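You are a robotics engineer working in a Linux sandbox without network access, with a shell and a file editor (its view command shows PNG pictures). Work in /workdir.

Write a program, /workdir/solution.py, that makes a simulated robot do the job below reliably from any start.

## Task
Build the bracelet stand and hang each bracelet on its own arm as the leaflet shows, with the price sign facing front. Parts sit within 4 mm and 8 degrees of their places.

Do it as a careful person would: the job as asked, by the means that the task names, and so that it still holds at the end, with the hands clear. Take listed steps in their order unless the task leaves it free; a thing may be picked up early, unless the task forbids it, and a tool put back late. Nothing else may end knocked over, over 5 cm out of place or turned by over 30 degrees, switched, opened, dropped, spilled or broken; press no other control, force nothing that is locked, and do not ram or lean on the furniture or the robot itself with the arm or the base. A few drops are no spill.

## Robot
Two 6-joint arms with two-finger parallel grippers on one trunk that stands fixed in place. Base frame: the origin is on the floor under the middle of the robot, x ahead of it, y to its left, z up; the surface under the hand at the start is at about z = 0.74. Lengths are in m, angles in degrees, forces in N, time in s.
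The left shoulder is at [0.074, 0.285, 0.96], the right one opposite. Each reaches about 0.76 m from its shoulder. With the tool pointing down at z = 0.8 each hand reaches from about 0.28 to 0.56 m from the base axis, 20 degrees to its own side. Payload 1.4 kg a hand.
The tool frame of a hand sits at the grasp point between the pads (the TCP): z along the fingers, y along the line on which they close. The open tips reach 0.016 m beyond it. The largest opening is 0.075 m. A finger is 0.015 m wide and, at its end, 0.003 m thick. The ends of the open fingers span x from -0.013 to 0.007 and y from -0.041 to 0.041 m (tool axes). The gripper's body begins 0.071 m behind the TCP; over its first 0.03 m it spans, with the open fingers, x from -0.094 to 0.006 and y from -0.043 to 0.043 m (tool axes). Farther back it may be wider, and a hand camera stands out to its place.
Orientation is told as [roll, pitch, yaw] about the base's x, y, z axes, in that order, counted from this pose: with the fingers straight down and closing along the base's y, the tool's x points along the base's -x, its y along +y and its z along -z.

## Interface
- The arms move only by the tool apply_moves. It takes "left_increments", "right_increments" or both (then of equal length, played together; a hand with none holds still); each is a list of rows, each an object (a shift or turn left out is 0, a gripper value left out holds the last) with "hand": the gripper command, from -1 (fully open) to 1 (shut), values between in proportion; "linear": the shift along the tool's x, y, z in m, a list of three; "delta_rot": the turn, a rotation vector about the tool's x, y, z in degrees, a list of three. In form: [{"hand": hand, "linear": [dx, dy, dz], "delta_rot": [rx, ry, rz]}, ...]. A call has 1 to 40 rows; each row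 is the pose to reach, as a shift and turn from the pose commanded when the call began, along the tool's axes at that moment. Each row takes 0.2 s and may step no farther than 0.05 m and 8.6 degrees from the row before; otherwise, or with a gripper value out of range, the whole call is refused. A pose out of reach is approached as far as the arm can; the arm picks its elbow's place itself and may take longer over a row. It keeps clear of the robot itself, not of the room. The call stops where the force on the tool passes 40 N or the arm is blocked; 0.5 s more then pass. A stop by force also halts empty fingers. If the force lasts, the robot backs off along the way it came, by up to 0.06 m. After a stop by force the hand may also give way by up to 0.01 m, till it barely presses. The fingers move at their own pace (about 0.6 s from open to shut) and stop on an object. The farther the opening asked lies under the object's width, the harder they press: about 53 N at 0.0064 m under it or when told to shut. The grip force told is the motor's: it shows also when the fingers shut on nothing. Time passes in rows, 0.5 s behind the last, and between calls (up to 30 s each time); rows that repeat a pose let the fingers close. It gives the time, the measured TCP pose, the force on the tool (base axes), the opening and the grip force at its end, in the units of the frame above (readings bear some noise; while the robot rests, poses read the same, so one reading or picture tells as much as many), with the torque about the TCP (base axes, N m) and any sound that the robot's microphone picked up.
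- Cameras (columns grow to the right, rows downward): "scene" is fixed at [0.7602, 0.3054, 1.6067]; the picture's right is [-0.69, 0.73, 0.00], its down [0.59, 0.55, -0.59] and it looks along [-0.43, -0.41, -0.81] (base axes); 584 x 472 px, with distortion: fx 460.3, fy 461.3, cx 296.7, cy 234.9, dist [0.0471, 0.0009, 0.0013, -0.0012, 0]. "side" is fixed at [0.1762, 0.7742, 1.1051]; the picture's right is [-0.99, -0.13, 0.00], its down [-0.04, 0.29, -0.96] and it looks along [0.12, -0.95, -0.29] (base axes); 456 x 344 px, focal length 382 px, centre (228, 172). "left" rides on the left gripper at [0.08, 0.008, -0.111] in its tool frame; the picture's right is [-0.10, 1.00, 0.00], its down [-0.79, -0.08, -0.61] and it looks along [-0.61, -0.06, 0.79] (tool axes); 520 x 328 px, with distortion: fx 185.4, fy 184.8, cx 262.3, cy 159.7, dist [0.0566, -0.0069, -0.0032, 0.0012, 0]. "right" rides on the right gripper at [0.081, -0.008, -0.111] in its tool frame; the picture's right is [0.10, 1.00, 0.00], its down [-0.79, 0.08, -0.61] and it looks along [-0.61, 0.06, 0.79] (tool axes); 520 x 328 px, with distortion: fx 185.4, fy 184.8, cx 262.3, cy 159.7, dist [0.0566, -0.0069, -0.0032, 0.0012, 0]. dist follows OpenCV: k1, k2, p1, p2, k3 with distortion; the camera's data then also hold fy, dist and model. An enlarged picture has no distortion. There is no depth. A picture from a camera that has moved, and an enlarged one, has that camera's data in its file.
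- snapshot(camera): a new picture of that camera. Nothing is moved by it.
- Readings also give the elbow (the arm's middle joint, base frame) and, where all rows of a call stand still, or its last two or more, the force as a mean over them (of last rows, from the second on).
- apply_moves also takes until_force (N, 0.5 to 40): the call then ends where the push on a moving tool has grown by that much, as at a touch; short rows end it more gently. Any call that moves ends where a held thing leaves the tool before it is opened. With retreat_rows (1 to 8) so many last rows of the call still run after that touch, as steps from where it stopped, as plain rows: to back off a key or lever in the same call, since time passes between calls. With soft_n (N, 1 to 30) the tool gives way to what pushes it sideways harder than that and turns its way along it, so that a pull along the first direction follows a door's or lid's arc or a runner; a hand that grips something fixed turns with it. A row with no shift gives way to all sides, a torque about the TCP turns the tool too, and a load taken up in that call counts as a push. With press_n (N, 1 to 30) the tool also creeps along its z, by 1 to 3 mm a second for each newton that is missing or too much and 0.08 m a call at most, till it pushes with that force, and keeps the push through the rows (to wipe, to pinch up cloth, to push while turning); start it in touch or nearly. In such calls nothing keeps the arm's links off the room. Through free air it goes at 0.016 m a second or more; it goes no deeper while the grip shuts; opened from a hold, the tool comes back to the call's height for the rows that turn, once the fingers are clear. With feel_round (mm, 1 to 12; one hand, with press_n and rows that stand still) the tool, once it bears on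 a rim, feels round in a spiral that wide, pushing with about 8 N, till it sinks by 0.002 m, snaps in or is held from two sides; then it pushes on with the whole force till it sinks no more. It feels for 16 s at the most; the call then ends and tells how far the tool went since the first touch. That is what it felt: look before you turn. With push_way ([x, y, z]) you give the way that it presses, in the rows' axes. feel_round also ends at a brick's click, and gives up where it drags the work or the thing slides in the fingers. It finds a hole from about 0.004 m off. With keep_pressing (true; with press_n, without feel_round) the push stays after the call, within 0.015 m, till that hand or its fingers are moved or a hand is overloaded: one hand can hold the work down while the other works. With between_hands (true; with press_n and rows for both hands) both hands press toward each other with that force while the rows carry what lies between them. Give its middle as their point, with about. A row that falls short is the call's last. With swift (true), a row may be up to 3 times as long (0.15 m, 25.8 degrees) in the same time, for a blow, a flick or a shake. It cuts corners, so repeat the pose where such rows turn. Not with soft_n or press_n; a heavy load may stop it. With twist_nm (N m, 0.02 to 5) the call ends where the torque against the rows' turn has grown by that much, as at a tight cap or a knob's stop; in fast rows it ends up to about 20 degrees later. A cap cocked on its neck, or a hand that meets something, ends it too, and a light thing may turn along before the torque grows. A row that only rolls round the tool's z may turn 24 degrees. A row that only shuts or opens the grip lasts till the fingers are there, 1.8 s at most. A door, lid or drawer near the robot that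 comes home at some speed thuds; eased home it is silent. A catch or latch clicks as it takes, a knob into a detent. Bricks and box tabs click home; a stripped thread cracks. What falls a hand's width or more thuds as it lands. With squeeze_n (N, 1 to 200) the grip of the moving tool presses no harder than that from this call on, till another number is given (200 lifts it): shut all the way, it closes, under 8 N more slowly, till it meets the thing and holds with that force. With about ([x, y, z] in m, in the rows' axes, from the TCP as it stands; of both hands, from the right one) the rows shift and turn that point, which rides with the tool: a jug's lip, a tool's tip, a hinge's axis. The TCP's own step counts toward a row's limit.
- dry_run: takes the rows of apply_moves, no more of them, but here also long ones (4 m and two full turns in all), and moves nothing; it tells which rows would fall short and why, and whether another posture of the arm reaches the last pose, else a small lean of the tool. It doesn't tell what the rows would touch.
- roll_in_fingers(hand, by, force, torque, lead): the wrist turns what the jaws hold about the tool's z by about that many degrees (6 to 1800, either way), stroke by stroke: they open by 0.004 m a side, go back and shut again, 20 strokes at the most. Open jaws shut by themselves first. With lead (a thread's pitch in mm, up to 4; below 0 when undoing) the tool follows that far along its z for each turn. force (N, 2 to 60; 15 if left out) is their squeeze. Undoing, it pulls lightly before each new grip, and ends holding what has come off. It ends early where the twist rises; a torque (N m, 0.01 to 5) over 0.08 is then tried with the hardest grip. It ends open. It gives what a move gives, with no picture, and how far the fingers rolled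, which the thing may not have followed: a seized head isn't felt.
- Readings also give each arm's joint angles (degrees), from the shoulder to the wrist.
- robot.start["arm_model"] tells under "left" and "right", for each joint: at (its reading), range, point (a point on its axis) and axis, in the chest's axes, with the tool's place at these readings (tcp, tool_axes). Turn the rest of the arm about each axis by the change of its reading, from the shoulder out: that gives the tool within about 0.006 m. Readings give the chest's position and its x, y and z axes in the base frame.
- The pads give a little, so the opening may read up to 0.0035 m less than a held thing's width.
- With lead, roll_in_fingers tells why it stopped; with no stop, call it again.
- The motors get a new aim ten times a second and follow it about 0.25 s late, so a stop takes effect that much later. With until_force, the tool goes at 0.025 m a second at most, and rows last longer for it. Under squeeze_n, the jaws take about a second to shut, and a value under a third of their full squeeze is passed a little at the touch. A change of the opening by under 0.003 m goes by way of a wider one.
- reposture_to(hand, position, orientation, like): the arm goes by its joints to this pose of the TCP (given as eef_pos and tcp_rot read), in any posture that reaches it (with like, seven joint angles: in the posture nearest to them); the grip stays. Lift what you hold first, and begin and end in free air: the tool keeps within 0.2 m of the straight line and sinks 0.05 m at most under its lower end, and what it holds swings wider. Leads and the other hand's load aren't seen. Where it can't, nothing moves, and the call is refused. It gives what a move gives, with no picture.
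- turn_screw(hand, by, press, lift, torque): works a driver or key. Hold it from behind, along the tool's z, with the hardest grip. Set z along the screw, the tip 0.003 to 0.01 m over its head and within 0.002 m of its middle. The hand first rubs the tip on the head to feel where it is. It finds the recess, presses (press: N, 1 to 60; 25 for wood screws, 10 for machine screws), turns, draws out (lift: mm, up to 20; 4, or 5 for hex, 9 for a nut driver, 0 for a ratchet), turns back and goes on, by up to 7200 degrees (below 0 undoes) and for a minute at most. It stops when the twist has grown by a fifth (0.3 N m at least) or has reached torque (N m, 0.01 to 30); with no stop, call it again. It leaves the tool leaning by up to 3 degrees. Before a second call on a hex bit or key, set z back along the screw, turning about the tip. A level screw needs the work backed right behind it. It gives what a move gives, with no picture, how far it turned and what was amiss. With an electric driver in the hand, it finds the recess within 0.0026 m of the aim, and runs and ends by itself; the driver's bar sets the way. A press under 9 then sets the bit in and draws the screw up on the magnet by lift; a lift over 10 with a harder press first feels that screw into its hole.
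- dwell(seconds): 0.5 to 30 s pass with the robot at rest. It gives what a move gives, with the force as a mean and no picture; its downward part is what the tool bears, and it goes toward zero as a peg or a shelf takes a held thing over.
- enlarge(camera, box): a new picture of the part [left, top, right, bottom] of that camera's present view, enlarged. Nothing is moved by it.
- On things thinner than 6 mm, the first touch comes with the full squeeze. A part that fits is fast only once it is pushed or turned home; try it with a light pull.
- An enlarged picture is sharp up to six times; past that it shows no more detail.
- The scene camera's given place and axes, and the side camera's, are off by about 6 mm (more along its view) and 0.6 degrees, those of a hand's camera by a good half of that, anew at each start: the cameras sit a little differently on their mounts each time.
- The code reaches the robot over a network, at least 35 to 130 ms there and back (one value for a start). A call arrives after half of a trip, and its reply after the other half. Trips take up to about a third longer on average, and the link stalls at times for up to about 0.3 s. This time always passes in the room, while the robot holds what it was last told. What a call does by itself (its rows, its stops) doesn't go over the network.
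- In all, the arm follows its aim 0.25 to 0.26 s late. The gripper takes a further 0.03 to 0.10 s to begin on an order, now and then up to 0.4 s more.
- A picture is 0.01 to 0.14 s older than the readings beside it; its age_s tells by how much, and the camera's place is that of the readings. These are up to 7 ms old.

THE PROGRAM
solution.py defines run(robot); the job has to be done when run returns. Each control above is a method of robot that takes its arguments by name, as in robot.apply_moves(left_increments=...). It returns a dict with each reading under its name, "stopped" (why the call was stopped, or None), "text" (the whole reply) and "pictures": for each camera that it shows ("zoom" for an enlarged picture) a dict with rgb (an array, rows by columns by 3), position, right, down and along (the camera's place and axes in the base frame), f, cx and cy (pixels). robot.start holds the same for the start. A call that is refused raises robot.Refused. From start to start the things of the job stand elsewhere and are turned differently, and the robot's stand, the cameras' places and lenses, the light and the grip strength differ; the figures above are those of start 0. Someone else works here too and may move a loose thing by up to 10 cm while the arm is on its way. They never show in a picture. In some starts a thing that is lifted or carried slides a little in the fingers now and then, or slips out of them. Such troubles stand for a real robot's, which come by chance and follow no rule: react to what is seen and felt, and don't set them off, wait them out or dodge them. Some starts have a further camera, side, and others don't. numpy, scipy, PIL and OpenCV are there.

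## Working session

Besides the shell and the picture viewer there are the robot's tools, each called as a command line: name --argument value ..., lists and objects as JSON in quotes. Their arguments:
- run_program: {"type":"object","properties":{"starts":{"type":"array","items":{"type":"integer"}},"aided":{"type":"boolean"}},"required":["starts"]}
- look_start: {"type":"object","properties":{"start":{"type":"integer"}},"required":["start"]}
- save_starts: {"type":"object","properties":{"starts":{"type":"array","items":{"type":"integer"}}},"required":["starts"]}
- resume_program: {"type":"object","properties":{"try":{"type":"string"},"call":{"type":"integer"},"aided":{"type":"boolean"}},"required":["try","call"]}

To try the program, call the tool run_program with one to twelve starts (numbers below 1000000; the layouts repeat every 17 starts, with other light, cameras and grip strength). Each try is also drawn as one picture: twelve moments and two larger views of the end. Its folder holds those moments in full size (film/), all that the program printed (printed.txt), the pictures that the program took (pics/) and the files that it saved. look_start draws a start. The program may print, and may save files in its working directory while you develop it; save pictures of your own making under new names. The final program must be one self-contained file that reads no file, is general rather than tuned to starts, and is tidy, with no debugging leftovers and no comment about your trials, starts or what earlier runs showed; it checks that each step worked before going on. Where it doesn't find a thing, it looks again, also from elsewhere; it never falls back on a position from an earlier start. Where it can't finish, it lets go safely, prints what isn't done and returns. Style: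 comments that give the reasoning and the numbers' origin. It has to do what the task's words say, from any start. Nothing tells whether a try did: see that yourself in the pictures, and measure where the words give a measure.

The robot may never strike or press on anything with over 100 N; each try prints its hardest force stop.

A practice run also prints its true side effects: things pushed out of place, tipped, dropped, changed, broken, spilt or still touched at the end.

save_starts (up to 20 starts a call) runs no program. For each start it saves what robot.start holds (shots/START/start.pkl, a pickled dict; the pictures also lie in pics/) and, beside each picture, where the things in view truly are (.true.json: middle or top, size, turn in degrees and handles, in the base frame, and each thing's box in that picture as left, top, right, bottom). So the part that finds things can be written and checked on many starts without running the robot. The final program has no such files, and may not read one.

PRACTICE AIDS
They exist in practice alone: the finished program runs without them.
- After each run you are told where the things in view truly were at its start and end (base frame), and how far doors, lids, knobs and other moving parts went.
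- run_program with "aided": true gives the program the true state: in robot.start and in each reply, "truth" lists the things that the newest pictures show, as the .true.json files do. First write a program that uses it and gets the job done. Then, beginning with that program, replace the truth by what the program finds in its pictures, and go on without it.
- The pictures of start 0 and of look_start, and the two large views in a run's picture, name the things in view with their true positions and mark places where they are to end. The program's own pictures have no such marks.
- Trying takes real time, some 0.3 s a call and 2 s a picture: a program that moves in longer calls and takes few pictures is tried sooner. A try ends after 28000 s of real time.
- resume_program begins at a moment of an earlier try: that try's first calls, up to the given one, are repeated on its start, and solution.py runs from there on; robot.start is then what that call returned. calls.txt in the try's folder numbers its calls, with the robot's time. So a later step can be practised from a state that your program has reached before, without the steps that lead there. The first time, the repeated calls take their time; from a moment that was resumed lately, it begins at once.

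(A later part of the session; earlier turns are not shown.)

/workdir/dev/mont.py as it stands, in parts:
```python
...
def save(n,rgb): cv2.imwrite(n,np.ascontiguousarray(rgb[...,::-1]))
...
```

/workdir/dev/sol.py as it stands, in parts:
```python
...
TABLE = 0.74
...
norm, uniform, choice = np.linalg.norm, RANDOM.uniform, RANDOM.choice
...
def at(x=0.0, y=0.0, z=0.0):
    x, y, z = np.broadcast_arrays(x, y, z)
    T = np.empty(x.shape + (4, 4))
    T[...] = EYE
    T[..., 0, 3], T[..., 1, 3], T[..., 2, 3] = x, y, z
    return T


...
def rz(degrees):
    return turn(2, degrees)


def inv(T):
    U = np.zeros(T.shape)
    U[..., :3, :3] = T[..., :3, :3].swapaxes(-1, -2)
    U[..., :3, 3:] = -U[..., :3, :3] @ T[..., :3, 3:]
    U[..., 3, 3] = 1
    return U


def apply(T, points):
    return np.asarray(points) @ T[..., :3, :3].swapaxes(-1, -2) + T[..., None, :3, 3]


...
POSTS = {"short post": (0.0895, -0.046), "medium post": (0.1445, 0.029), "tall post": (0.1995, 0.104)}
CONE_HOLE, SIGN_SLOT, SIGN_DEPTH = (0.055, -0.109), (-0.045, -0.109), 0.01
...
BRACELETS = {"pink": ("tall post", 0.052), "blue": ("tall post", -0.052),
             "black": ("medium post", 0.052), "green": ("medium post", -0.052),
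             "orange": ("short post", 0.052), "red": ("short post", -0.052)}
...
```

run_program --starts '[204,205,206,207,208,209,210,211,212,213,214,215]' --aided false

```text
start 204: the program ran to its end; ended at 1765 s after 728 calls; force stops 0; side effects: none; picture: runs/043_start204/film.png
truly, at the start (base frame, m): stand base middle [0.278, -0.158, 0.753], turned -104.0 degrees; short post middle [0.593, -0.492, 0.785], turned 150.0 degrees; linen bracelet bar middle [0.361, 0.088, 0.756], turned -60.0 degrees; medium post middle [0.394, -0.343, 0.818], turned -91.0 degrees; linen bracelet bar middle [0.381, 0.259, 0.756], turned -1.0 degrees; tall post middle [0.39, -0.483, 0.846], turned -91.0 degrees; linen bracelet bar middle [0.498, -0.082, 0.756], turned 93.0 degrees; red stone bracelet middle [0.231, -0.444, 0.786], turned -91.0 degrees; orange stone bracelet middle [0.228, 0.093, 0.786], turned -77.0 degrees; green stone bracelet middle [0.215, 0.146, 0.786], turned -77.0 degrees; black stone bracelet middle [0.232, -0.334, 0.786], turned -91.0 degrees; blue stone bracelet middle [0.232, -0.389, 0.786], turned -91.0 degrees; pink stone bracelet middle [0.241, 0.037, 0.786], turned -77.0 degrees; bracelet price sign middle [0.325, -0.372, 0.779], turned -91.0 degrees; ring cone middle [0.336, -0.548, 0.776], turned 177.0 degrees; bracelet holder middle [0.228, 0.091, 0.754], turned -77.0 degrees
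truly, at the end (base frame, m): stand base middle [0.314, -0.156, 0.753], turned -104.0 degrees; short post middle [0.27, -0.145, 0.793], turned -104.0 degrees; linen bracelet bar middle [0.27, -0.145, 0.836], turned 76.0 degrees; medium post middle [0.343, -0.163, 0.82], turned -104.0 degrees; linen bracelet bar middle [0.343, -0.163, 0.891], turned -104.0 degrees; tall post middle [0.416, -0.182, 0.848], turned -104.0 degrees; linen bracelet bar middle [0.416, -0.182, 0.946], turned 76.0 degrees; red stone bracelet middle [0.283, -0.094, 0.824], turned -103.0 degrees; orange stone bracelet middle [0.258, -0.195, 0.824], turned -105.0 degrees; green stone bracelet middle [0.355, -0.114, 0.879], turned -103.0 degrees; black stone bracelet middle [0.331, -0.213, 0.879], turned -104.0 degrees; blue stone bracelet middle [0.428, -0.132, 0.934], turned -105.0 degrees; pink stone bracelet middle [0.403, -0.232, 0.934], turned -104.0 degrees; bracelet price sign middle [0.22, -0.086, 0.781], turned -104.0 degrees; ring cone middle [0.196, -0.182, 0.79], turned -102.0 degrees; bracelet holder middle [0.232, -0.39, 0.754], turned -91.0 degrees
Trying again: the bar has slipped out of the fingers
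Trying again: left arm: stopped in row 1 (left hand): the held thing left the tool; the commanded pose is now the measured one
Trying again: right arm: stopped in row 33 (right hand): the held thing left the tool; the commanded pose is now the measured one
Trying again: left arm: no free way
The stand is built and the bracelets hang on it.

start 205: the program ran to its end; ended at 2085 s after 836 calls; force stops 0; side effects: none; picture: runs/043_start205/film.png
truly, at the start (base frame, m): stand base middle [0.476, 0.041, 0.753], turned 87.0 degrees; short post middle [0.292, -0.088, 0.785], turned 7.0 degrees; linen bracelet bar middle [0.465, 0.258, 0.756], turned -93.0 degrees; medium post middle [0.602, -0.174, 0.818], turned -75.0 degrees; linen bracelet bar middle [0.527, 0.256, 0.756], turned 93.0 degrees; tall post middle [0.638, -0.31, 0.846], turned -75.0 degrees; linen bracelet bar middle [0.606, 0.28, 0.756], turned -75.0 degrees; red stone bracelet middle [0.439, -0.23, 0.786], turned -78.0 degrees; orange stone bracelet middle [0.372, 0.323, 0.786], turned -77.0 degrees; green stone bracelet middle [0.359, 0.377, 0.786], turned -77.0 degrees; black stone bracelet middle [0.417, -0.122, 0.786], turned -78.0 degrees; blue stone bracelet middle [0.428, -0.176, 0.786], turned -78.0 degrees; pink stone bracelet middle [0.385, 0.267, 0.786], turned -77.0 degrees; bracelet price sign middle [0.544, -0.221, 0.779], turned -75.0 degrees; ring cone middle [0.28, -0.269, 0.776], turned 105.0 degrees; bracelet holder middle [0.372, 0.322, 0.754], turned -77.0 degrees
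truly, at the end (base frame, m): stand base middle [0.476, 0.041, 0.753], turned 87.0 degrees; short post middle [0.521, 0.038, 0.793], turned 87.0 degrees; linen bracelet bar middle [0.371, 0.047, 0.946], turned -93.0 degrees; medium post middle [0.446, 0.043, 0.82], turned -93.0 degrees; linen bracelet bar middle [0.446, 0.043, 0.891], turned 87.0 degrees; tall post middle [0.371, 0.047, 0.848], turned -3.0 degrees; linen bracelet bar middle [0.521, 0.038, 0.836], turned -92.0 degrees; red stone bracelet middle [0.519, -0.013, 0.824], turned -95.0 degrees; orange stone bracelet middle [0.523, 0.092, 0.824], turned -93.0 degrees; green stone bracelet middle [0.443, -0.005, 0.879], turned -93.0 degrees; black stone bracelet middle [0.449, 0.094, 0.879], turned -93.0 degrees; blue stone bracelet middle [0.368, -0.004, 0.934], turned -94.0 degrees; pink stone bracelet middle [0.374, 0.1, 0.934], turned -93.0 degrees; bracelet price sign middle [0.581, -0.01, 0.781], turned 86.0 degrees; ring cone middle [0.587, 0.089, 0.79], turned 151.0 degrees; bracelet holder middle [0.372, 0.322, 0.754], turned -77.0 degrees
Trying again: left arm: no free way
Trying again: left arm: no free way
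Not seen in place: green bracelet

start 206: the program ran to its end; ended at 1830 s after 778 calls; force stops 0; side effects: none; picture: runs/043_start206/film.png
truly, at the start (base frame, m): stand base middle [0.311, -0.024, 0.753], turned -90.0 degrees; short post middle [0.347, -0.238, 0.785], turned -173.0 degrees; linen bracelet bar middle [0.398, 0.225, 0.756], turned -86.0 degrees; medium post middle [0.522, -0.231, 0.818], turned -93.0 degrees; linen bracelet bar middle [0.539, 0.028, 0.756], turned 93.0 degrees; tall post middle [0.514, -0.371, 0.846], turned -93.0 degrees; linen bracelet bar middle [0.471, 0.207, 0.756], turned 96.0 degrees; red stone bracelet middle [0.236, -0.369, 0.786], turned -78.0 degrees; orange stone bracelet middle [0.246, 0.222, 0.786], turned -89.0 degrees; green stone bracelet middle [0.245, 0.277, 0.786], turned -89.0 degrees; black stone bracelet middle [0.212, -0.262, 0.786], turned -78.0 degrees; blue stone bracelet middle [0.224, -0.315, 0.786], turned -78.0 degrees; pink stone bracelet middle [0.247, 0.165, 0.786], turned -89.0 degrees; bracelet price sign middle [0.452, -0.257, 0.779], turned -93.0 degrees; ring cone middle [0.596, -0.202, 0.776], turned 135.0 degrees; bracelet holder middle [0.224, -0.317, 0.754], turned -78.0 degrees
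truly, at the end (base frame, m): stand base middle [0.311, -0.024, 0.753], turned -90.0 degrees; short post middle [0.266, -0.024, 0.793], turned 180.0 degrees; linen bracelet bar middle [0.266, -0.024, 0.836], turned 90.0 degrees; medium post middle [0.341, -0.024, 0.82], turned -90.0 degrees; linen bracelet bar middle [0.416, -0.025, 0.946], turned 90.0 degrees; tall post middle [0.416, -0.025, 0.848], turned 0.0 degrees; linen bracelet bar middle [0.341, -0.024, 0.891], turned 90.0 degrees; red stone bracelet middle [0.266, 0.028, 0.824], turned -90.0 degrees; orange stone bracelet middle [0.266, -0.075, 0.824], turned -90.0 degrees; green stone bracelet middle [0.341, 0.028, 0.879], turned -90.0 degrees; black stone bracelet middle [0.341, -0.077, 0.879], turned -91.0 degrees; blue stone bracelet middle [0.416, 0.026, 0.934], turned -90.0 degrees; pink stone bracelet middle [0.416, -0.077, 0.934], turned -89.0 degrees; bracelet price sign middle [0.204, 0.021, 0.781], turned -90.0 degrees; ring cone middle [0.203, -0.079, 0.79], turned -111.0 degrees; bracelet holder middle [0.224, -0.316, 0.754], turned -78.0 degrees
Trying again: right arm: stopped in row 16 (right hand): the held thing left the tool; the commanded pose is now the measured one
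Trying again: right arm: stopped in row 15 (right hand): the held thing left the tool; the commanded pose is now the measured one
Trying again: the sign is not in its place
The stand is built and the bracelets hang on it.

start 207: the program ran to its end; ended at 1544 s after 610 calls; force stops 0; side effects: none; picture: runs/043_start207/film.png
truly, at the start (base frame, m): stand base middle [0.349, -0.124, 0.753], turned -96.0 degrees; short post middle [0.666, -0.325, 0.785], turned -137.0 degrees; linen bracelet bar middle [0.399, 0.131, 0.756], turned -90.0 degrees; medium post middle [0.469, -0.301, 0.818], turned -97.0 degrees; linen bracelet bar middle [0.452, 0.212, 0.756], turned 92.0 degrees; tall post middle [0.451, -0.44, 0.846], turned -97.0 degrees; linen bracelet bar middle [0.517, 0.218, 0.756], turned -88.0 degrees; red stone bracelet middle [0.258, -0.402, 0.786], turned -87.0 degrees; orange stone bracelet middle [0.268, 0.095, 0.786], turned -81.0 degrees; green stone bracelet middle [0.259, 0.149, 0.786], turned -81.0 degrees; black stone bracelet middle [0.252, -0.292, 0.786], turned -87.0 degrees; blue stone bracelet middle [0.255, -0.347, 0.786], turned -87.0 degrees; pink stone bracelet middle [0.278, 0.038, 0.786], turned -81.0 degrees; bracelet price sign middle [0.397, -0.322, 0.779], turned -97.0 degrees; ring cone middle [0.595, -0.289, 0.776], turned -143.0 degrees; bracelet holder middle [0.268, 0.094, 0.754], turned -81.0 degrees
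truly, at the end (base frame, m): stand base middle [0.349, -0.124, 0.753], turned -96.0 degrees; short post middle [0.304, -0.12, 0.793], turned -6.0 degrees; linen bracelet bar middle [0.304, -0.12, 0.836], turned -96.0 degrees; medium post middle [0.378, -0.127, 0.82], turned -95.0 degrees; linen bracelet bar middle [0.379, -0.127, 0.891], turned 85.0 degrees; tall post middle [0.453, -0.134, 0.848], turned -96.0 degrees; linen bracelet bar middle [0.453, -0.134, 0.946], turned -96.0 degrees; red stone bracelet middle [0.309, -0.068, 0.824], turned -96.0 degrees; orange stone bracelet middle [0.299, -0.171, 0.824], turned -96.0 degrees; green stone bracelet middle [0.384, -0.073, 0.879], turned -94.0 degrees; black stone bracelet middle [0.374, -0.178, 0.879], turned -95.0 degrees; blue stone bracelet middle [0.459, -0.083, 0.934], turned -96.0 degrees; pink stone bracelet middle [0.448, -0.186, 0.934], turned -96.0 degrees; bracelet price sign middle [0.245, -0.069, 0.781], turned -96.0 degrees; ring cone middle [0.236, -0.168, 0.79], turned -60.0 degrees; bracelet holder middle [0.255, -0.349, 0.754], turned -87.0 degrees
The stand is built and the bracelets hang on it.

start 208: the program ran to its end; ended at 1292 s after 556 calls; force stops 0; side effects: none; picture: runs/043_start208/film.png
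truly, at the start (base frame, m): stand base middle [0.373, -0.04, 0.753], turned -98.0 degrees; short post middle [0.592, -0.12, 0.785], turned 94.0 degrees; linen bracelet bar middle [0.423, 0.193, 0.756], turned -88.0 degrees; medium post middle [0.553, -0.27, 0.818], turned -103.0 degrees; linen bracelet bar middle [0.492, 0.222, 0.756], turned -82.0 degrees; tall post middle [0.521, -0.407, 0.846], turned -103.0 degrees; linen bracelet bar middle [0.591, 0.087, 0.756], turned -88.0 degrees; red stone bracelet middle [0.336, -0.367, 0.786], turned -68.0 degrees; orange stone bracelet middle [0.319, 0.223, 0.786], turned -70.0 degrees; green stone bracelet middle [0.3, 0.275, 0.786], turned -70.0 degrees; black stone bracelet middle [0.294, -0.265, 0.786], turned -68.0 degrees; blue stone bracelet middle [0.315, -0.316, 0.786], turned -68.0 degrees; pink stone bracelet middle [0.338, 0.169, 0.786], turned -70.0 degrees; bracelet price sign middle [0.48, -0.284, 0.779], turned -103.0 degrees; ring cone middle [0.64, -0.279, 0.776], turned 77.0 degrees; bracelet holder middle [0.319, 0.222, 0.754], turned -70.0 degrees
truly, at the end (base frame, m): stand base middle [0.373, -0.04, 0.753], turned -98.0 degrees; short post middle [0.328, -0.033, 0.793], turned 172.0 degrees; linen bracelet bar middle [0.328, -0.033, 0.836], turned -98.0 degrees; medium post middle [0.402, -0.044, 0.82], turned -98.0 degrees; linen bracelet bar middle [0.403, -0.044, 0.891], turned -98.0 degrees; tall post middle [0.477, -0.055, 0.848], turned -98.0 degrees; linen bracelet bar middle [0.477, -0.055, 0.946], turned -98.0 degrees; red stone bracelet middle [0.336, 0.018, 0.824], turned -97.0 degrees; orange stone bracelet middle [0.321, -0.084, 0.824], turned -98.0 degrees; green stone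 bracelet middle [0.41, 0.007, 0.879], turned -98.0 degrees; black stone bracelet middle [0.395, -0.096, 0.879], turned -98.0 degrees; blue stone bracelet middle [0.484, -0.005, 0.934], turned -98.0 degrees; pink stone bracelet middle [0.47, -0.106, 0.934], turned -98.0 degrees; bracelet price sign middle [0.272, 0.02, 0.781], turned -99.0 degrees; ring cone middle [0.258, -0.079, 0.79], turned 115.0 degrees; bracelet holder middle [0.315, -0.317, 0.754], turned -68.0 degrees
The stand is built and the bracelets hang on it.

start 209: the program ran to its end; ended at 1428 s after 587 calls; force stops 0; side effects: none; picture: runs/043_start209/film.png
truly, at the start (base frame, m): stand base middle [0.476, -0.159, 0.753], turned -83.0 degrees; short post middle [0.46, -0.317, 0.785], turned -179.0 degrees; linen bracelet bar middle [0.45, 0.086, 0.756], turned -97.0 degrees; medium post middle [0.59, -0.361, 0.818], turned -86.0 degrees; linen bracelet bar middle [0.534, 0.106, 0.756], turned -88.0 degrees; tall post middle [0.601, -0.501, 0.846], turned -86.0 degrees; linen bracelet bar middle [0.617, 0.105, 0.756], turned -89.0 degrees; red stone bracelet middle [0.353, -0.43, 0.786], turned -108.0 degrees; orange stone bracelet middle [0.336, 0.08, 0.786], turned -70.0 degrees; green stone bracelet middle [0.317, 0.132, 0.786], turned -70.0 degrees; black stone bracelet middle [0.386, -0.326, 0.786], turned -108.0 degrees; blue stone bracelet middle [0.37, -0.378, 0.786], turned -108.0 degrees; pink stone bracelet middle [0.356, 0.026, 0.786], turned -70.0 degrees; bracelet price sign middle [0.525, -0.396, 0.779], turned -86.0 degrees; ring cone middle [0.635, -0.418, 0.776], turned 85.0 degrees; bracelet holder middle [0.369, -0.379, 0.754], turned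 -108.0 degrees
truly, at the end (base frame, m): stand base middle [0.476, -0.159, 0.753], turned -83.0 degrees; short post middle [0.431, -0.164, 0.793], turned -173.0 degrees; linen bracelet bar middle [0.431, -0.164, 0.836], turned -83.0 degrees; medium post middle [0.506, -0.155, 0.82], turned -83.0 degrees; linen bracelet bar middle [0.506, -0.155, 0.891], turned -83.0 degrees; tall post middle [0.58, -0.146, 0.848], turned -84.0 degrees; linen bracelet bar middle [0.58, -0.146, 0.946], turned -84.0 degrees; red stone bracelet middle [0.425, -0.111, 0.824], turned -83.0 degrees; orange stone bracelet middle [0.438, -0.215, 0.824], turned -83.0 degrees; green stone bracelet middle [0.5, -0.103, 0.879], turned -82.0 degrees; black stone bracelet middle [0.512, -0.209, 0.879], turned -84.0 degrees; blue stone bracelet middle [0.574, -0.095, 0.934], turned -83.0 degrees; pink stone bracelet middle [0.586, -0.197, 0.934], turned -84.0 degrees; bracelet price sign middle [0.364, -0.128, 0.781], turned -83.0 degrees; ring cone middle [0.376, -0.226, 0.79], turned 65.0 degrees; bracelet holder middle [0.369, -0.379, 0.754], turned -108.0 degrees
The stand is built and the bracelets hang on it.

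start 210: the program ran to its end; ended at 1542 s after 644 calls; force stops 0; side effects: none; picture: runs/043_start210/film.png
truly, at the start (base frame, m): stand base middle [0.317, -0.001, 0.753], turned -89.0 degrees; short post middle [0.324, -0.32, 0.785], turned -62.0 degrees; linen bracelet bar middle [0.56, 0.147, 0.756], turned 92.0 degrees; medium post middle [0.628, -0.179, 0.818], turned -112.0 degrees; linen bracelet bar middle [0.353, 0.204, 0.756], turned -82.0 degrees; tall post middle [0.575, -0.309, 0.846], turned -112.0 degrees; linen bracelet bar middle [0.503, 0.147, 0.756], turned -91.0 degrees; red stone bracelet middle [0.216, -0.279, 0.786], turned -101.0 degrees; orange stone bracelet middle [0.24, 0.239, 0.786], turned -90.0 degrees; green stone bracelet middle [0.24, 0.294, 0.786], turned -90.0 degrees; black stone bracelet middle [0.237, -0.171, 0.786], turned -101.0 degrees; blue stone bracelet middle [0.226, -0.225, 0.786], turned -101.0 degrees; pink stone bracelet middle [0.241, 0.181, 0.786], turned -90.0 degrees; bracelet price sign middle [0.553, -0.181, 0.779], turned -112.0 degrees; ring cone middle [0.551, -0.098, 0.776], turned -109.0 degrees; bracelet holder middle [0.24, 0.238, 0.754], turned -90.0 degrees
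truly, at the end (base frame, m): stand base middle [0.317, -0.001, 0.753], turned -89.0 degrees; short post middle [0.272, -0.002, 0.793], turned -179.0 degrees; linen bracelet bar middle [0.422, 0.0, 0.946], turned 91.0 degrees; medium post middle [0.347, -0.001, 0.82], turned 1.0 degrees; linen bracelet bar middle [0.272, -0.002, 0.836], turned -89.0 degrees; tall post middle [0.422, 0.0, 0.848], turned -89.0 degrees; linen bracelet bar middle [0.347, -0.001, 0.891], turned -89.0 degrees; red stone bracelet middle [0.271, 0.05, 0.824], turned -89.0 degrees; orange stone bracelet middle [0.272, -0.054, 0.824], turned -88.0 degrees; green stone bracelet middle [0.346, 0.051, 0.879], turned -89.0 degrees; black stone bracelet middle [0.348, -0.052, 0.879], turned -89.0 degrees; blue stone bracelet middle [0.421, 0.051, 0.934], turned -89.0 degrees; pink stone bracelet middle [0.423, -0.051, 0.934], turned -88.0 degrees; bracelet price sign middle [0.208, 0.042, 0.781], turned -89.0 degrees; ring cone middle [0.209, -0.058, 0.79], turned -150.0 degrees; bracelet holder middle [0.24, 0.238, 0.754], turned -90.0 degrees
Trying again: right arm: stopped in row 23 (right hand): the held thing left the tool; the commanded pose is now the measured one
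The stand is built and the bracelets hang on it.

start 211: the program ran to its end; ended at 1308 s after 539 calls; force stops 0; side effects: none; picture: runs/043_start211/film.png
truly, at the start (base frame, m): stand base middle [0.506, -0.15, 0.753], turned -96.0 degrees; short post middle [0.55, -0.567, 0.785], turned 143.0 degrees; linen bracelet bar middle [0.547, 0.079, 0.756], turned -74.0 degrees; medium post middle [0.644, -0.33, 0.818], turned -97.0 degrees; linen bracelet bar middle [0.342, 0.185, 0.756], turned 84.0 degrees; tall post middle [0.627, -0.469, 0.846], turned -97.0 degrees; linen bracelet bar middle [0.686, 0.097, 0.756], turned 71.0 degrees; red stone bracelet middle [0.455, -0.428, 0.786], turned -80.0 degrees; orange stone bracelet middle [0.427, 0.101, 0.786], turned -92.0 degrees; green stone bracelet middle [0.429, 0.156, 0.786], turned -92.0 degrees; black stone bracelet middle [0.436, -0.319, 0.786], turned -80.0 degrees; blue stone bracelet middle [0.445, -0.374, 0.786], turned -80.0 degrees; pink stone bracelet middle [0.425, 0.044, 0.786], turned -92.0 degrees; bracelet price sign middle [0.573, -0.351, 0.779], turned -97.0 degrees; ring cone middle [0.448, -0.498, 0.776], turned -129.0 degrees; bracelet holder middle [0.427, 0.1, 0.754], turned -92.0 degrees
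truly, at the end (base frame, m): stand base middle [0.506, -0.15, 0.753], turned -96.0 degrees; short post middle [0.461, -0.145, 0.793], turned 174.0 degrees; linen bracelet bar middle [0.535, -0.153, 0.891], turned -96.0 degrees; medium post middle [0.535, -0.153, 0.82], turned -96.0 degrees; linen bracelet bar middle [0.461, -0.145, 0.836], turned 84.0 degrees; tall post middle [0.61, -0.161, 0.848], turned -96.0 degrees; linen bracelet bar middle [0.61, -0.161, 0.946], turned 84.0 degrees; red stone bracelet middle [0.466, -0.094, 0.824], turned -95.0 degrees; orange stone bracelet middle [0.455, -0.195, 0.824], turned -96.0 degrees; green stone bracelet middle [0.541, -0.098, 0.879], turned -96.0 degrees; black stone bracelet middle [0.53, -0.205, 0.879], turned -96.0 degrees; blue stone bracelet middle [0.615, -0.109, 0.934], turned -96.0 degrees; pink stone bracelet middle [0.605, -0.211, 0.934], turned -95.0 degrees; bracelet price sign middle [0.403, -0.094, 0.781], turned -97.0 degrees; ring cone middle [0.393, -0.193, 0.79], turned 163.0 degrees; bracelet holder middle [0.446, -0.375, 0.754], turned -80.0 degrees
The stand is built and the bracelets hang on it.

start 212: the program ran to its end; ended at 1678 s after 709 calls; force stops 0; side effects: none; picture: runs/043_start212/film.png
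truly, at the start (base frame, m): stand base middle [0.466, -0.098, 0.753], turned -88.0 degrees; short post middle [0.725, -0.495, 0.785], turned 77.0 degrees; linen bracelet bar middle [0.452, 0.151, 0.756], turned -96.0 degrees; medium post middle [0.536, -0.337, 0.818], turned -79.0 degrees; linen bracelet bar middle [0.529, 0.113, 0.756], turned -80.0 degrees; tall post middle [0.562, -0.475, 0.846], turned -79.0 degrees; linen bracelet bar middle [0.606, 0.169, 0.756], turned 85.0 degrees; red stone bracelet middle [0.361, -0.369, 0.786], turned -96.0 degrees; orange stone bracelet middle [0.352, 0.178, 0.786], turned -91.0 degrees; green stone bracelet middle [0.352, 0.233, 0.786], turned -91.0 degrees; black stone bracelet middle [0.374, -0.26, 0.786], turned -96.0 degrees; blue stone bracelet middle [0.368, -0.315, 0.786], turned -96.0 degrees; pink stone bracelet middle [0.351, 0.12, 0.786], turned -91.0 degrees; bracelet price sign middle [0.475, -0.379, 0.779], turned -79.0 degrees; ring cone middle [0.652, -0.372, 0.776], turned -80.0 degrees; bracelet holder middle [0.352, 0.176, 0.754], turned -91.0 degrees
truly, at the end (base frame, m): stand base middle [0.466, -0.098, 0.753], turned -88.0 degrees; short post middle [0.421, -0.099, 0.793], turned 92.0 degrees; linen bracelet bar middle [0.421, -0.099, 0.836], turned -88.0 degrees; medium post middle [0.496, -0.097, 0.82], turned -88.0 degrees; linen bracelet bar middle [0.496, -0.097, 0.891], turned -88.0 degrees; tall post middle [0.571, -0.094, 0.848], turned -88.0 degrees; linen bracelet bar middle [0.57, -0.095, 0.946], turned -88.0 degrees; red stone bracelet middle [0.419, -0.048, 0.824], turned -88.0 degrees; orange stone bracelet middle [0.422, -0.151, 0.824], turned -87.0 degrees; green stone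 bracelet middle [0.494, -0.044, 0.879], turned -87.0 degrees; black stone bracelet middle [0.498, -0.147, 0.879], turned -88.0 degrees; blue stone bracelet middle [0.569, -0.042, 0.934], turned -88.0 degrees; pink stone bracelet middle [0.572, -0.146, 0.934], turned -89.0 degrees; bracelet price sign middle [0.356, -0.057, 0.781], turned -88.0 degrees; ring cone middle [0.359, -0.156, 0.79], turned -143.0 degrees; bracelet holder middle [0.367, -0.316, 0.754], turned -96.0 degrees
Trying again: left arm: stopped in row 15 (left hand): the held thing left the tool; the commanded pose is now the measured one
The stand is built and the bracelets hang on it.

start 213: the program ran to its end; ended at 1226 s after 534 calls; force stops 0; side effects: none; picture: runs/043_start213/film.png
truly, at the start (base frame, m): stand base middle [0.388, -0.011, 0.753], turned -79.0 degrees; short post middle [0.426, -0.277, 0.785], turned 124.0 degrees; linen bracelet bar middle [0.426, 0.267, 0.756], turned -93.0 degrees; medium post middle [0.604, -0.211, 0.818], turned -108.0 degrees; linen bracelet bar middle [0.497, 0.272, 0.756], turned -101.0 degrees; tall post middle [0.561, -0.345, 0.846], turned -108.0 degrees; linen bracelet bar middle [0.591, 0.128, 0.756], turned 79.0 degrees; red stone bracelet middle [0.307, -0.32, 0.786], turned -69.0 degrees; orange stone bracelet middle [0.331, 0.228, 0.786], turned -96.0 degrees; green stone bracelet middle [0.337, 0.282, 0.786], turned -96.0 degrees; black stone bracelet middle [0.267, -0.217, 0.786], turned -69.0 degrees; blue stone bracelet middle [0.287, -0.268, 0.786], turned -69.0 degrees; pink stone bracelet middle [0.325, 0.17, 0.786], turned -96.0 degrees; bracelet price sign middle [0.531, -0.219, 0.779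], turned -108.0 degrees; ring cone middle [0.394, -0.374, 0.776], turned -26.0 degrees; bracelet holder middle [0.331, 0.226, 0.754], turned -96.0 degrees
truly, at the end (base frame, m): stand base middle [0.388, -0.011, 0.753], turned -79.0 degrees; short post middle [0.344, -0.019, 0.793], turned -169.0 degrees; linen bracelet bar middle [0.344, -0.019, 0.836], turned 101.0 degrees; medium post middle [0.418, -0.005, 0.82], turned -79.0 degrees; linen bracelet bar middle [0.418, -0.005, 0.891], turned -79.0 degrees; tall post middle [0.492, 0.01, 0.848], turned -79.0 degrees; linen bracelet bar middle [0.492, 0.01, 0.946], turned 101.0 degrees; red stone bracelet middle [0.334, 0.032, 0.824], turned -79.0 degrees; orange stone bracelet middle [0.354, -0.071, 0.824], turned 100.0 degrees; green stone bracelet middle [0.408, 0.046, 0.879], turned -78.0 degrees; black stone bracelet middle [0.428, -0.054, 0.879], turned -78.0 degrees; blue stone bracelet middle [0.481, 0.061, 0.934], turned -78.0 degrees; pink stone bracelet middle [0.502, -0.042, 0.934], turned -79.0 degrees; bracelet price sign middle [0.274, 0.012, 0.781], turned -79.0 degrees; ring cone middle [0.293, -0.085, 0.79], turned -21.0 degrees; bracelet holder middle [0.288, -0.27, 0.754], turned -69.0 degrees
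The stand is built and the bracelets hang on it.

start 214: the program ran to its end; ended at 1272 s after 541 calls; force stops 0; side effects: none; picture: runs/043_start214/film.png
truly, at the start (base frame, m): stand base middle [0.423, -0.02, 0.753], turned -86.0 degrees; short post middle [0.25, -0.251, 0.785], turned -147.0 degrees; linen bracelet bar middle [0.397, 0.252, 0.756], turned -84.0 degrees; medium post middle [0.54, -0.276, 0.818], turned -113.0 degrees; linen bracelet bar middle [0.466, 0.242, 0.756], turned -84.0 degrees; tall post middle [0.485, -0.404, 0.846], turned -113.0 degrees; linen bracelet bar middle [0.552, 0.208, 0.756], turned 70.0 degrees; red stone bracelet middle [0.325, -0.304, 0.786], turned -89.0 degrees; orange stone bracelet middle [0.28, 0.235, 0.786], turned -98.0 degrees; green stone bracelet middle [0.288, 0.289, 0.786], turned -98.0 degrees; black stone bracelet middle [0.324, -0.194, 0.786], turned -89.0 degrees; blue stone bracelet middle [0.325, -0.249, 0.786], turned -89.0 degrees; pink stone bracelet middle [0.272, 0.178, 0.786], turned -98.0 degrees; bracelet price sign middle [0.466, -0.276, 0.779], turned -113.0 degrees; ring cone middle [0.441, -0.231, 0.776], turned 105.0 degrees; bracelet holder middle [0.325, -0.251, 0.754], turned -89.0 degrees
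truly, at the end (base frame, m): stand base middle [0.423, -0.02, 0.753], turned -86.0 degrees; short post middle [0.378, -0.023, 0.793], turned 4.0 degrees; linen bracelet bar middle [0.378, -0.024, 0.836], turned -86.0 degrees; medium post middle [0.453, -0.018, 0.82], turned -86.0 degrees; linen bracelet bar middle [0.453, -0.018, 0.891], turned -86.0 degrees; tall post middle [0.527, -0.013, 0.848], turned -86.0 degrees; linen bracelet bar middle [0.527, -0.013, 0.946], turned -86.0 degrees; red stone bracelet middle [0.374, 0.029, 0.824], turned -86.0 degrees; orange stone bracelet middle [0.381, -0.075, 0.824], turned -85.0 degrees; green stone bracelet middle [0.449, 0.035, 0.879], turned -85.0 degrees; black stone bracelet middle [0.457, -0.07, 0.879], turned -85.0 degrees; blue stone bracelet middle [0.524, 0.039, 0.934], turned -85.0 degrees; pink stone bracelet middle [0.531, -0.064, 0.934], turned -86.0 degrees; bracelet price sign middle [0.311, 0.016, 0.781], turned -86.0 degrees; ring cone middle [0.319, -0.083, 0.79], turned -175.0 degrees; bracelet holder middle [0.325, -0.25, 0.754], turned -89.0 degrees
The stand is built and the bracelets hang on it.

start 215: the program ran to its end; ended at 1262 s after 561 calls; force stops 0; side effects: none; picture: runs/043_start215/film.png
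truly, at the start (base frame, m): stand base middle [0.467, -0.113, 0.753], turned 82.0 degrees; short post middle [0.477, -0.401, 0.785], turned -10.0 degrees; linen bracelet bar middle [0.339, 0.211, 0.756], turned -89.0 degrees; medium post middle [0.613, -0.311, 0.818], turned -73.0 degrees; linen bracelet bar middle [0.539, 0.147, 0.756], turned -93.0 degrees; tall post middle [0.654, -0.445, 0.846], turned -73.0 degrees; linen bracelet bar middle [0.623, 0.129, 0.756], turned 94.0 degrees; red stone bracelet middle [0.346, -0.413, 0.786], turned -91.0 degrees; orange stone bracelet middle [0.448, 0.187, 0.786], turned -94.0 degrees; green stone bracelet middle [0.452, 0.242, 0.786], turned -94.0 degrees; black stone bracelet middle [0.349, -0.303, 0.786], turned -91.0 degrees; blue stone bracelet middle [0.348, -0.358, 0.786], turned -91.0 degrees; pink stone bracelet middle [0.443, 0.129, 0.786], turned -94.0 degrees; bracelet price sign middle [0.556, -0.359, 0.779], turned -73.0 degrees; ring cone middle [0.443, -0.28, 0.776], turned 98.0 degrees; bracelet holder middle [0.348, -0.359, 0.754], turned -91.0 degrees
truly, at the end (base frame, m): stand base middle [0.467, -0.113, 0.753], turned 82.0 degrees; short post middle [0.511, -0.119, 0.793], turned -8.0 degrees; linen bracelet bar middle [0.363, -0.098, 0.946], turned -97.0 degrees; medium post middle [0.437, -0.109, 0.82], turned -98.0 degrees; linen bracelet bar middle [0.437, -0.109, 0.891], turned -98.0 degrees; tall post middle [0.363, -0.098, 0.848], turned -7.0 degrees; linen bracelet bar middle [0.512, -0.118, 0.836], turned 82.0 degrees; red stone bracelet middle [0.346, -0.413, 0.786], turned -91.0 degrees; orange stone bracelet middle [0.519, -0.066, 0.823], turned 82.0 degrees; green stone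 bracelet middle [0.451, 0.241, 0.786], turned -93.0 degrees; black stone bracelet middle [0.349, -0.303, 0.786], turned -91.0 degrees; blue stone bracelet middle [0.356, -0.15, 0.934], turned -98.0 degrees; pink stone bracelet middle [0.369, -0.048, 0.934], turned -97.0 degrees; bracelet price sign middle [0.568, -0.173, 0.781], turned 82.0 degrees; ring cone middle [0.581, -0.074, 0.79], turned 110.0 degrees; bracelet holder middle [0.447, 0.185, 0.754], turned -93.0 degrees
Trying again: right arm: no free way
Trying again: right arm: no free way
Trying again: right arm: no free way
Trying again: right arm: no free way
Trying again: right arm: no free way
Trying again: right arm: no free way
Trying again: right arm: no free way
Trying again: right arm: no free way
Not seen in place: red bracelet, black bracelet, green bracelet
```

```bash
cd /workdir; ls runs/043_start215 runs/043_start215/film; cat runs/043_start215/printed.txt; tail -25 runs/043_start215/calls.txt | cut -c1-220; ls runs/043_start215/pics | tail -12
```

```text
runs/043_start215:
calls.txt
film
film.png
pics
printed.txt
solution.py

runs/043_start215/film:
00_0s.png
01_44s.png
02_86s.png
03_129s.png
04_195s.png
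05_286s.png
06_417s.png
07_577s.png
08_807s.png
09_952s.png
10_1118s.png
11_1262s.png
Trying again: right arm: no free way
Trying again: right arm: no free way
Trying again: right arm: no free way
Trying again: right arm: no free way
Trying again: right arm: no free way
Trying again: right arm: no free way
Trying again: right arm: no free way
Trying again: right arm: no free way
Not seen in place: red bracelet, black bracelet, green bracelet
537 1208.1 s apply_moves
538 1208.1 s enlarge
539 1210.7 s apply_moves
540 1210.8 s enlarge
541 1213.4 s apply_moves
542 1214.5 s apply_moves
543 1218.5 s apply_moves
544 1218.5 s enlarge
545 1241.1 s apply_moves
546 1242.6 s apply_moves
547 1242.7 s enlarge
548 1242.8 s enlarge
549 1243.9 s dry_run
550 1248.5 s apply_moves
551 1248.6 s enlarge
552 1248.7 s enlarge
553 1248.9 s enlarge
554 1249.0 s dry_run
555 1254.0 s apply_moves
556 1254.0 s enlarge
557 1256.5 s apply_moves
558 1257.7 s apply_moves
559 1261.0 s apply_moves
560 1261.1 s enlarge
561 1261.7 s enlarge
605_zoom.json
605_zoom.png
606_zoom.json
606_zoom.png
607_zoom.json
607_zoom.png
610_zoom.json
610_zoom.png
614_zoom.json
614_zoom.png
615_zoom.json
615_zoom.png
```

View /workdir/runs/043_start215/film.png

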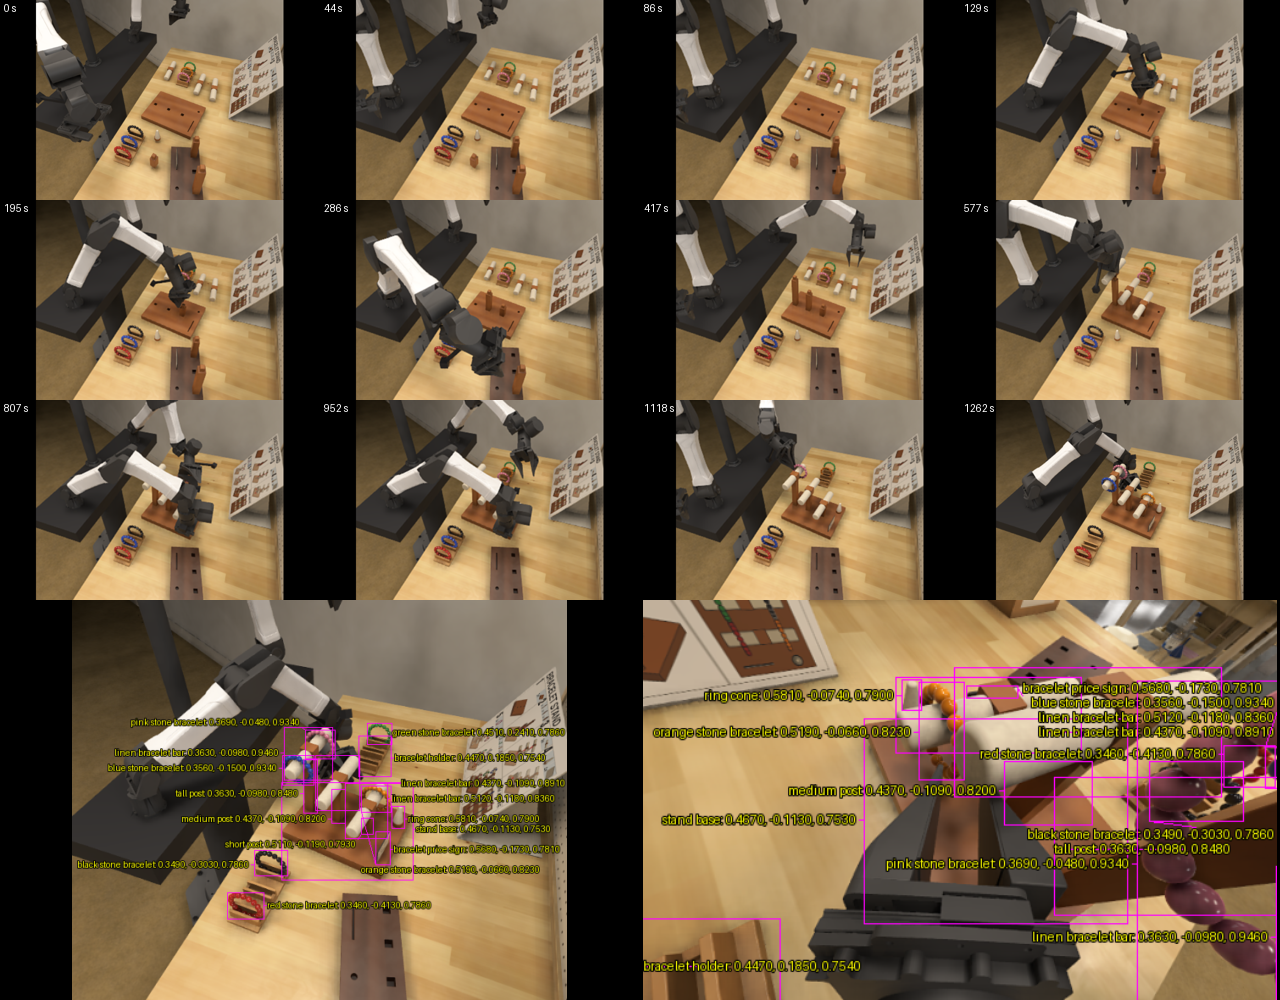

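```bash
cd /workdir; cat > dev/end.py <<'EOF'
"""Measures 'truly, at the end' lines pasted into a file (one 'start N' header per try is optional)."""
import sys,re,numpy as np
sys.path.insert(0,'/workdir/dev')
from sol import *
def check(line):
    T=[dict(name=m[0].strip(),centre=[float(x) for x in m[1].split(',')],yaw=float(m[2])) for m in re.findall(r'([a-z ]+) middle \[([^\]]+)\], turned (-?[\d.]+)',line)]
    b=next(t for t in T if t['name']=='stand base'); B=at(*b['centre'][:2],TABLE)@rz(b['yaw']); out=[]
    Z={'short post':(.793,.836),'medium post':(.820,.891),'tall post':(.848,.946)}
    want=[(k,0,POSTS[k][1],Z[k][0],90) for k in POSTS]+[(' bar',0,POSTS[k][1],Z[k][1],180) for k in POSTS]+[('cone',*CONE_HOLE,.790,1),('sign',*SIGN_SLOT,.781,360)]
    want+=[(c+' stone',x,POSTS[k][1],Z[k][1]-.012,180) for c,(k,x) in BRACELETS.items()]
    worst=(0,0); bad=[]
    for k,x,y,z,per in want:
        c=[(apply(inv(B),[t['centre']])[0]-[x,y,z-TABLE],t) for t in T if k in t['name']]
        if not c: bad.append(k+' unseen'); continue
        e,t=min(c,key=lambda c:norm(c[0])); a=(t['yaw']-b['yaw']+per/2)%per-per/2
        if norm(e)>.004 or abs(a)>8: bad.append(f'{k} {norm(e)*1e3:.0f}mm {a:.0f}deg')
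        else: worst=max(worst[0],norm(e)*1e3),max(worst[1],abs(a))
    return ('FAIL '+', '.join(bad) if bad else 'ok')+' worst %.1f mm %.0f deg'%worst
for l in open(sys.argv[1]):
    if 'middle' in l: print(l.split()[0],check(l))
EOF
cat > /tmp/e43.txt <<'EOF'
204 : stand base middle [0.314, -0.156, 0.753], turned -104.0 degrees; short post middle [0.27, -0.145, 0.793], turned -104.0 degrees; linen bracelet bar middle [0.27, -0.145, 0.836], turned 76.0 degrees; medium post middle [0.343, -0.163, 0.82], turned -104.0 degrees; linen bracelet bar middle [0.343, -0.163, 0.891], turned -104.0 degrees; tall post middle [0.416, -0.182, 0.848], turned -104.0 degrees; linen bracelet bar middle [0.416, -0.182, 0.946], turned 76.0 degrees; red stone bracelet middle [0.283, -0.094, 0.824], turned -103.0 degrees; orange stone bracelet middle [0.258, -0.195, 0.824], turned -105.0 degrees; green stone bracelet middle [0.355, -0.114, 0.879], turned -103.0 degrees; black stone bracelet middle [0.331, -0.213, 0.879], turned -104.0 degrees; blue stone bracelet middle [0.428, -0.132, 0.934], turned -105.0 degrees; pink stone bracelet middle [0.403, -0.232, 0.934], turned -104.0 degrees; bracelet price sign middle [0.22, -0.086, 0.781], turned -104.0 degrees; ring cone middle [0.196, -0.182, 0.79], turned -102.0 degrees
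205 : stand base middle [0.476, 0.041, 0.753], turned 87.0 degrees; short post middle [0.521, 0.038, 0.793], turned 87.0 degrees; linen bracelet bar middle [0.371, 0.047, 0.946], turned -93.0 degrees; medium post middle [0.446, 0.043, 0.82], turned -93.0 degrees; linen bracelet bar middle [0.446, 0.043, 0.891], turned 87.0 degrees; tall post middle [0.371, 0.047, 0.848], turned -3.0 degrees; linen bracelet bar middle [0.521, 0.038, 0.836], turned -92.0 degrees; red stone bracelet middle [0.519, -0.013, 0.824], turned -95.0 degrees; orange stone bracelet middle [0.523, 0.092, 0.824], turned -93.0 degrees; green stone bracelet middle [0.443, -0.005, 0.879], turned -93.0 degrees; black stone bracelet middle [0.449, 0.094, 0.879], turned -93.0 degrees; blue stone bracelet middle [0.368, -0.004, 0.934], turned -94.0 degrees; pink stone bracelet middle [0.374, 0.1, 0.934], turned -93.0 degrees; bracelet price sign middle [0.581, -0.01, 0.781], turned 86.0 degrees; ring cone middle [0.587, 0.089, 0.79], turned 151.0 degrees
EOF
python dev/end.py /tmp/e43.txt; grep -n '' runs/043_start215/calls.txt | sed -n '505,540p' | tr '\n' ' '; python - <<'EOF'
from PIL import Image
d='/workdir/runs/043_start215/'
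ims=[Image.open(d+'film/11_1262s.png')]+[Image.open(d+f'pics/{n}_zoom.png') for n in (606,610,614,615)]
W=Image.new('RGB',(1700,820))
W.paste(ims[0].resize((584,472)),(0,0))
for k,im in enumerate(ims[1:]): W.paste(im.resize((540,int(540*im.height/im.width))),(600+550*(k%2),410*(k//2)))
W.save('/workdir/v/a.png')
EOF
```

```text
204 ok worst 1.5 mm 1 deg
205 FAIL green stone 5mm 0deg worst 2.2 mm 2 deg
505:505 1121.2 s apply_moves 506:506 1124.5 s apply_moves 507:507 1124.6 s enlarge 508:508 1124.7 s enlarge 509:509 1134.3 s apply_moves 510:510 1135.2 s apply_moves 511:511 1140.4 s apply_moves 512:512 1140.4 s enlarge 513:513 1143.8 s apply_moves 514:514 1143.9 s enlarge 515:515 1146.5 s apply_moves 516:516 1146.5 s enlarge 517:517 1149.2 s apply_moves 518:518 1150.3 s apply_moves 519:519 1154.3 s apply_moves 520:520 1154.3 s enlarge 521:521 1162.9 s apply_moves 522:522 1163.0 s enlarge 523:523 1163.1 s enlarge 524:524 1167.6 s apply_moves 525:525 1167.7 s enlarge 526:526 1168.1 s enlarge 527:527 1168.2 s enlarge 528:528 1172.8 s apply_moves 529:529 1172.9 s enlarge 530:530 1176.0 s apply_moves 531:531 1177.1 s apply_moves 532:532 1180.7 s apply_moves 533:533 1180.7 s enlarge 534:534 1180.8 s enlarge 535:535 1204.3 s apply_moves 536:536 1204.3 s enlarge 537:537 1208.1 s apply_moves 538:538 1208.1 s enlarge 539:539 1210.7 s apply_moves 540:540 1210.8 s enlarge 
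```

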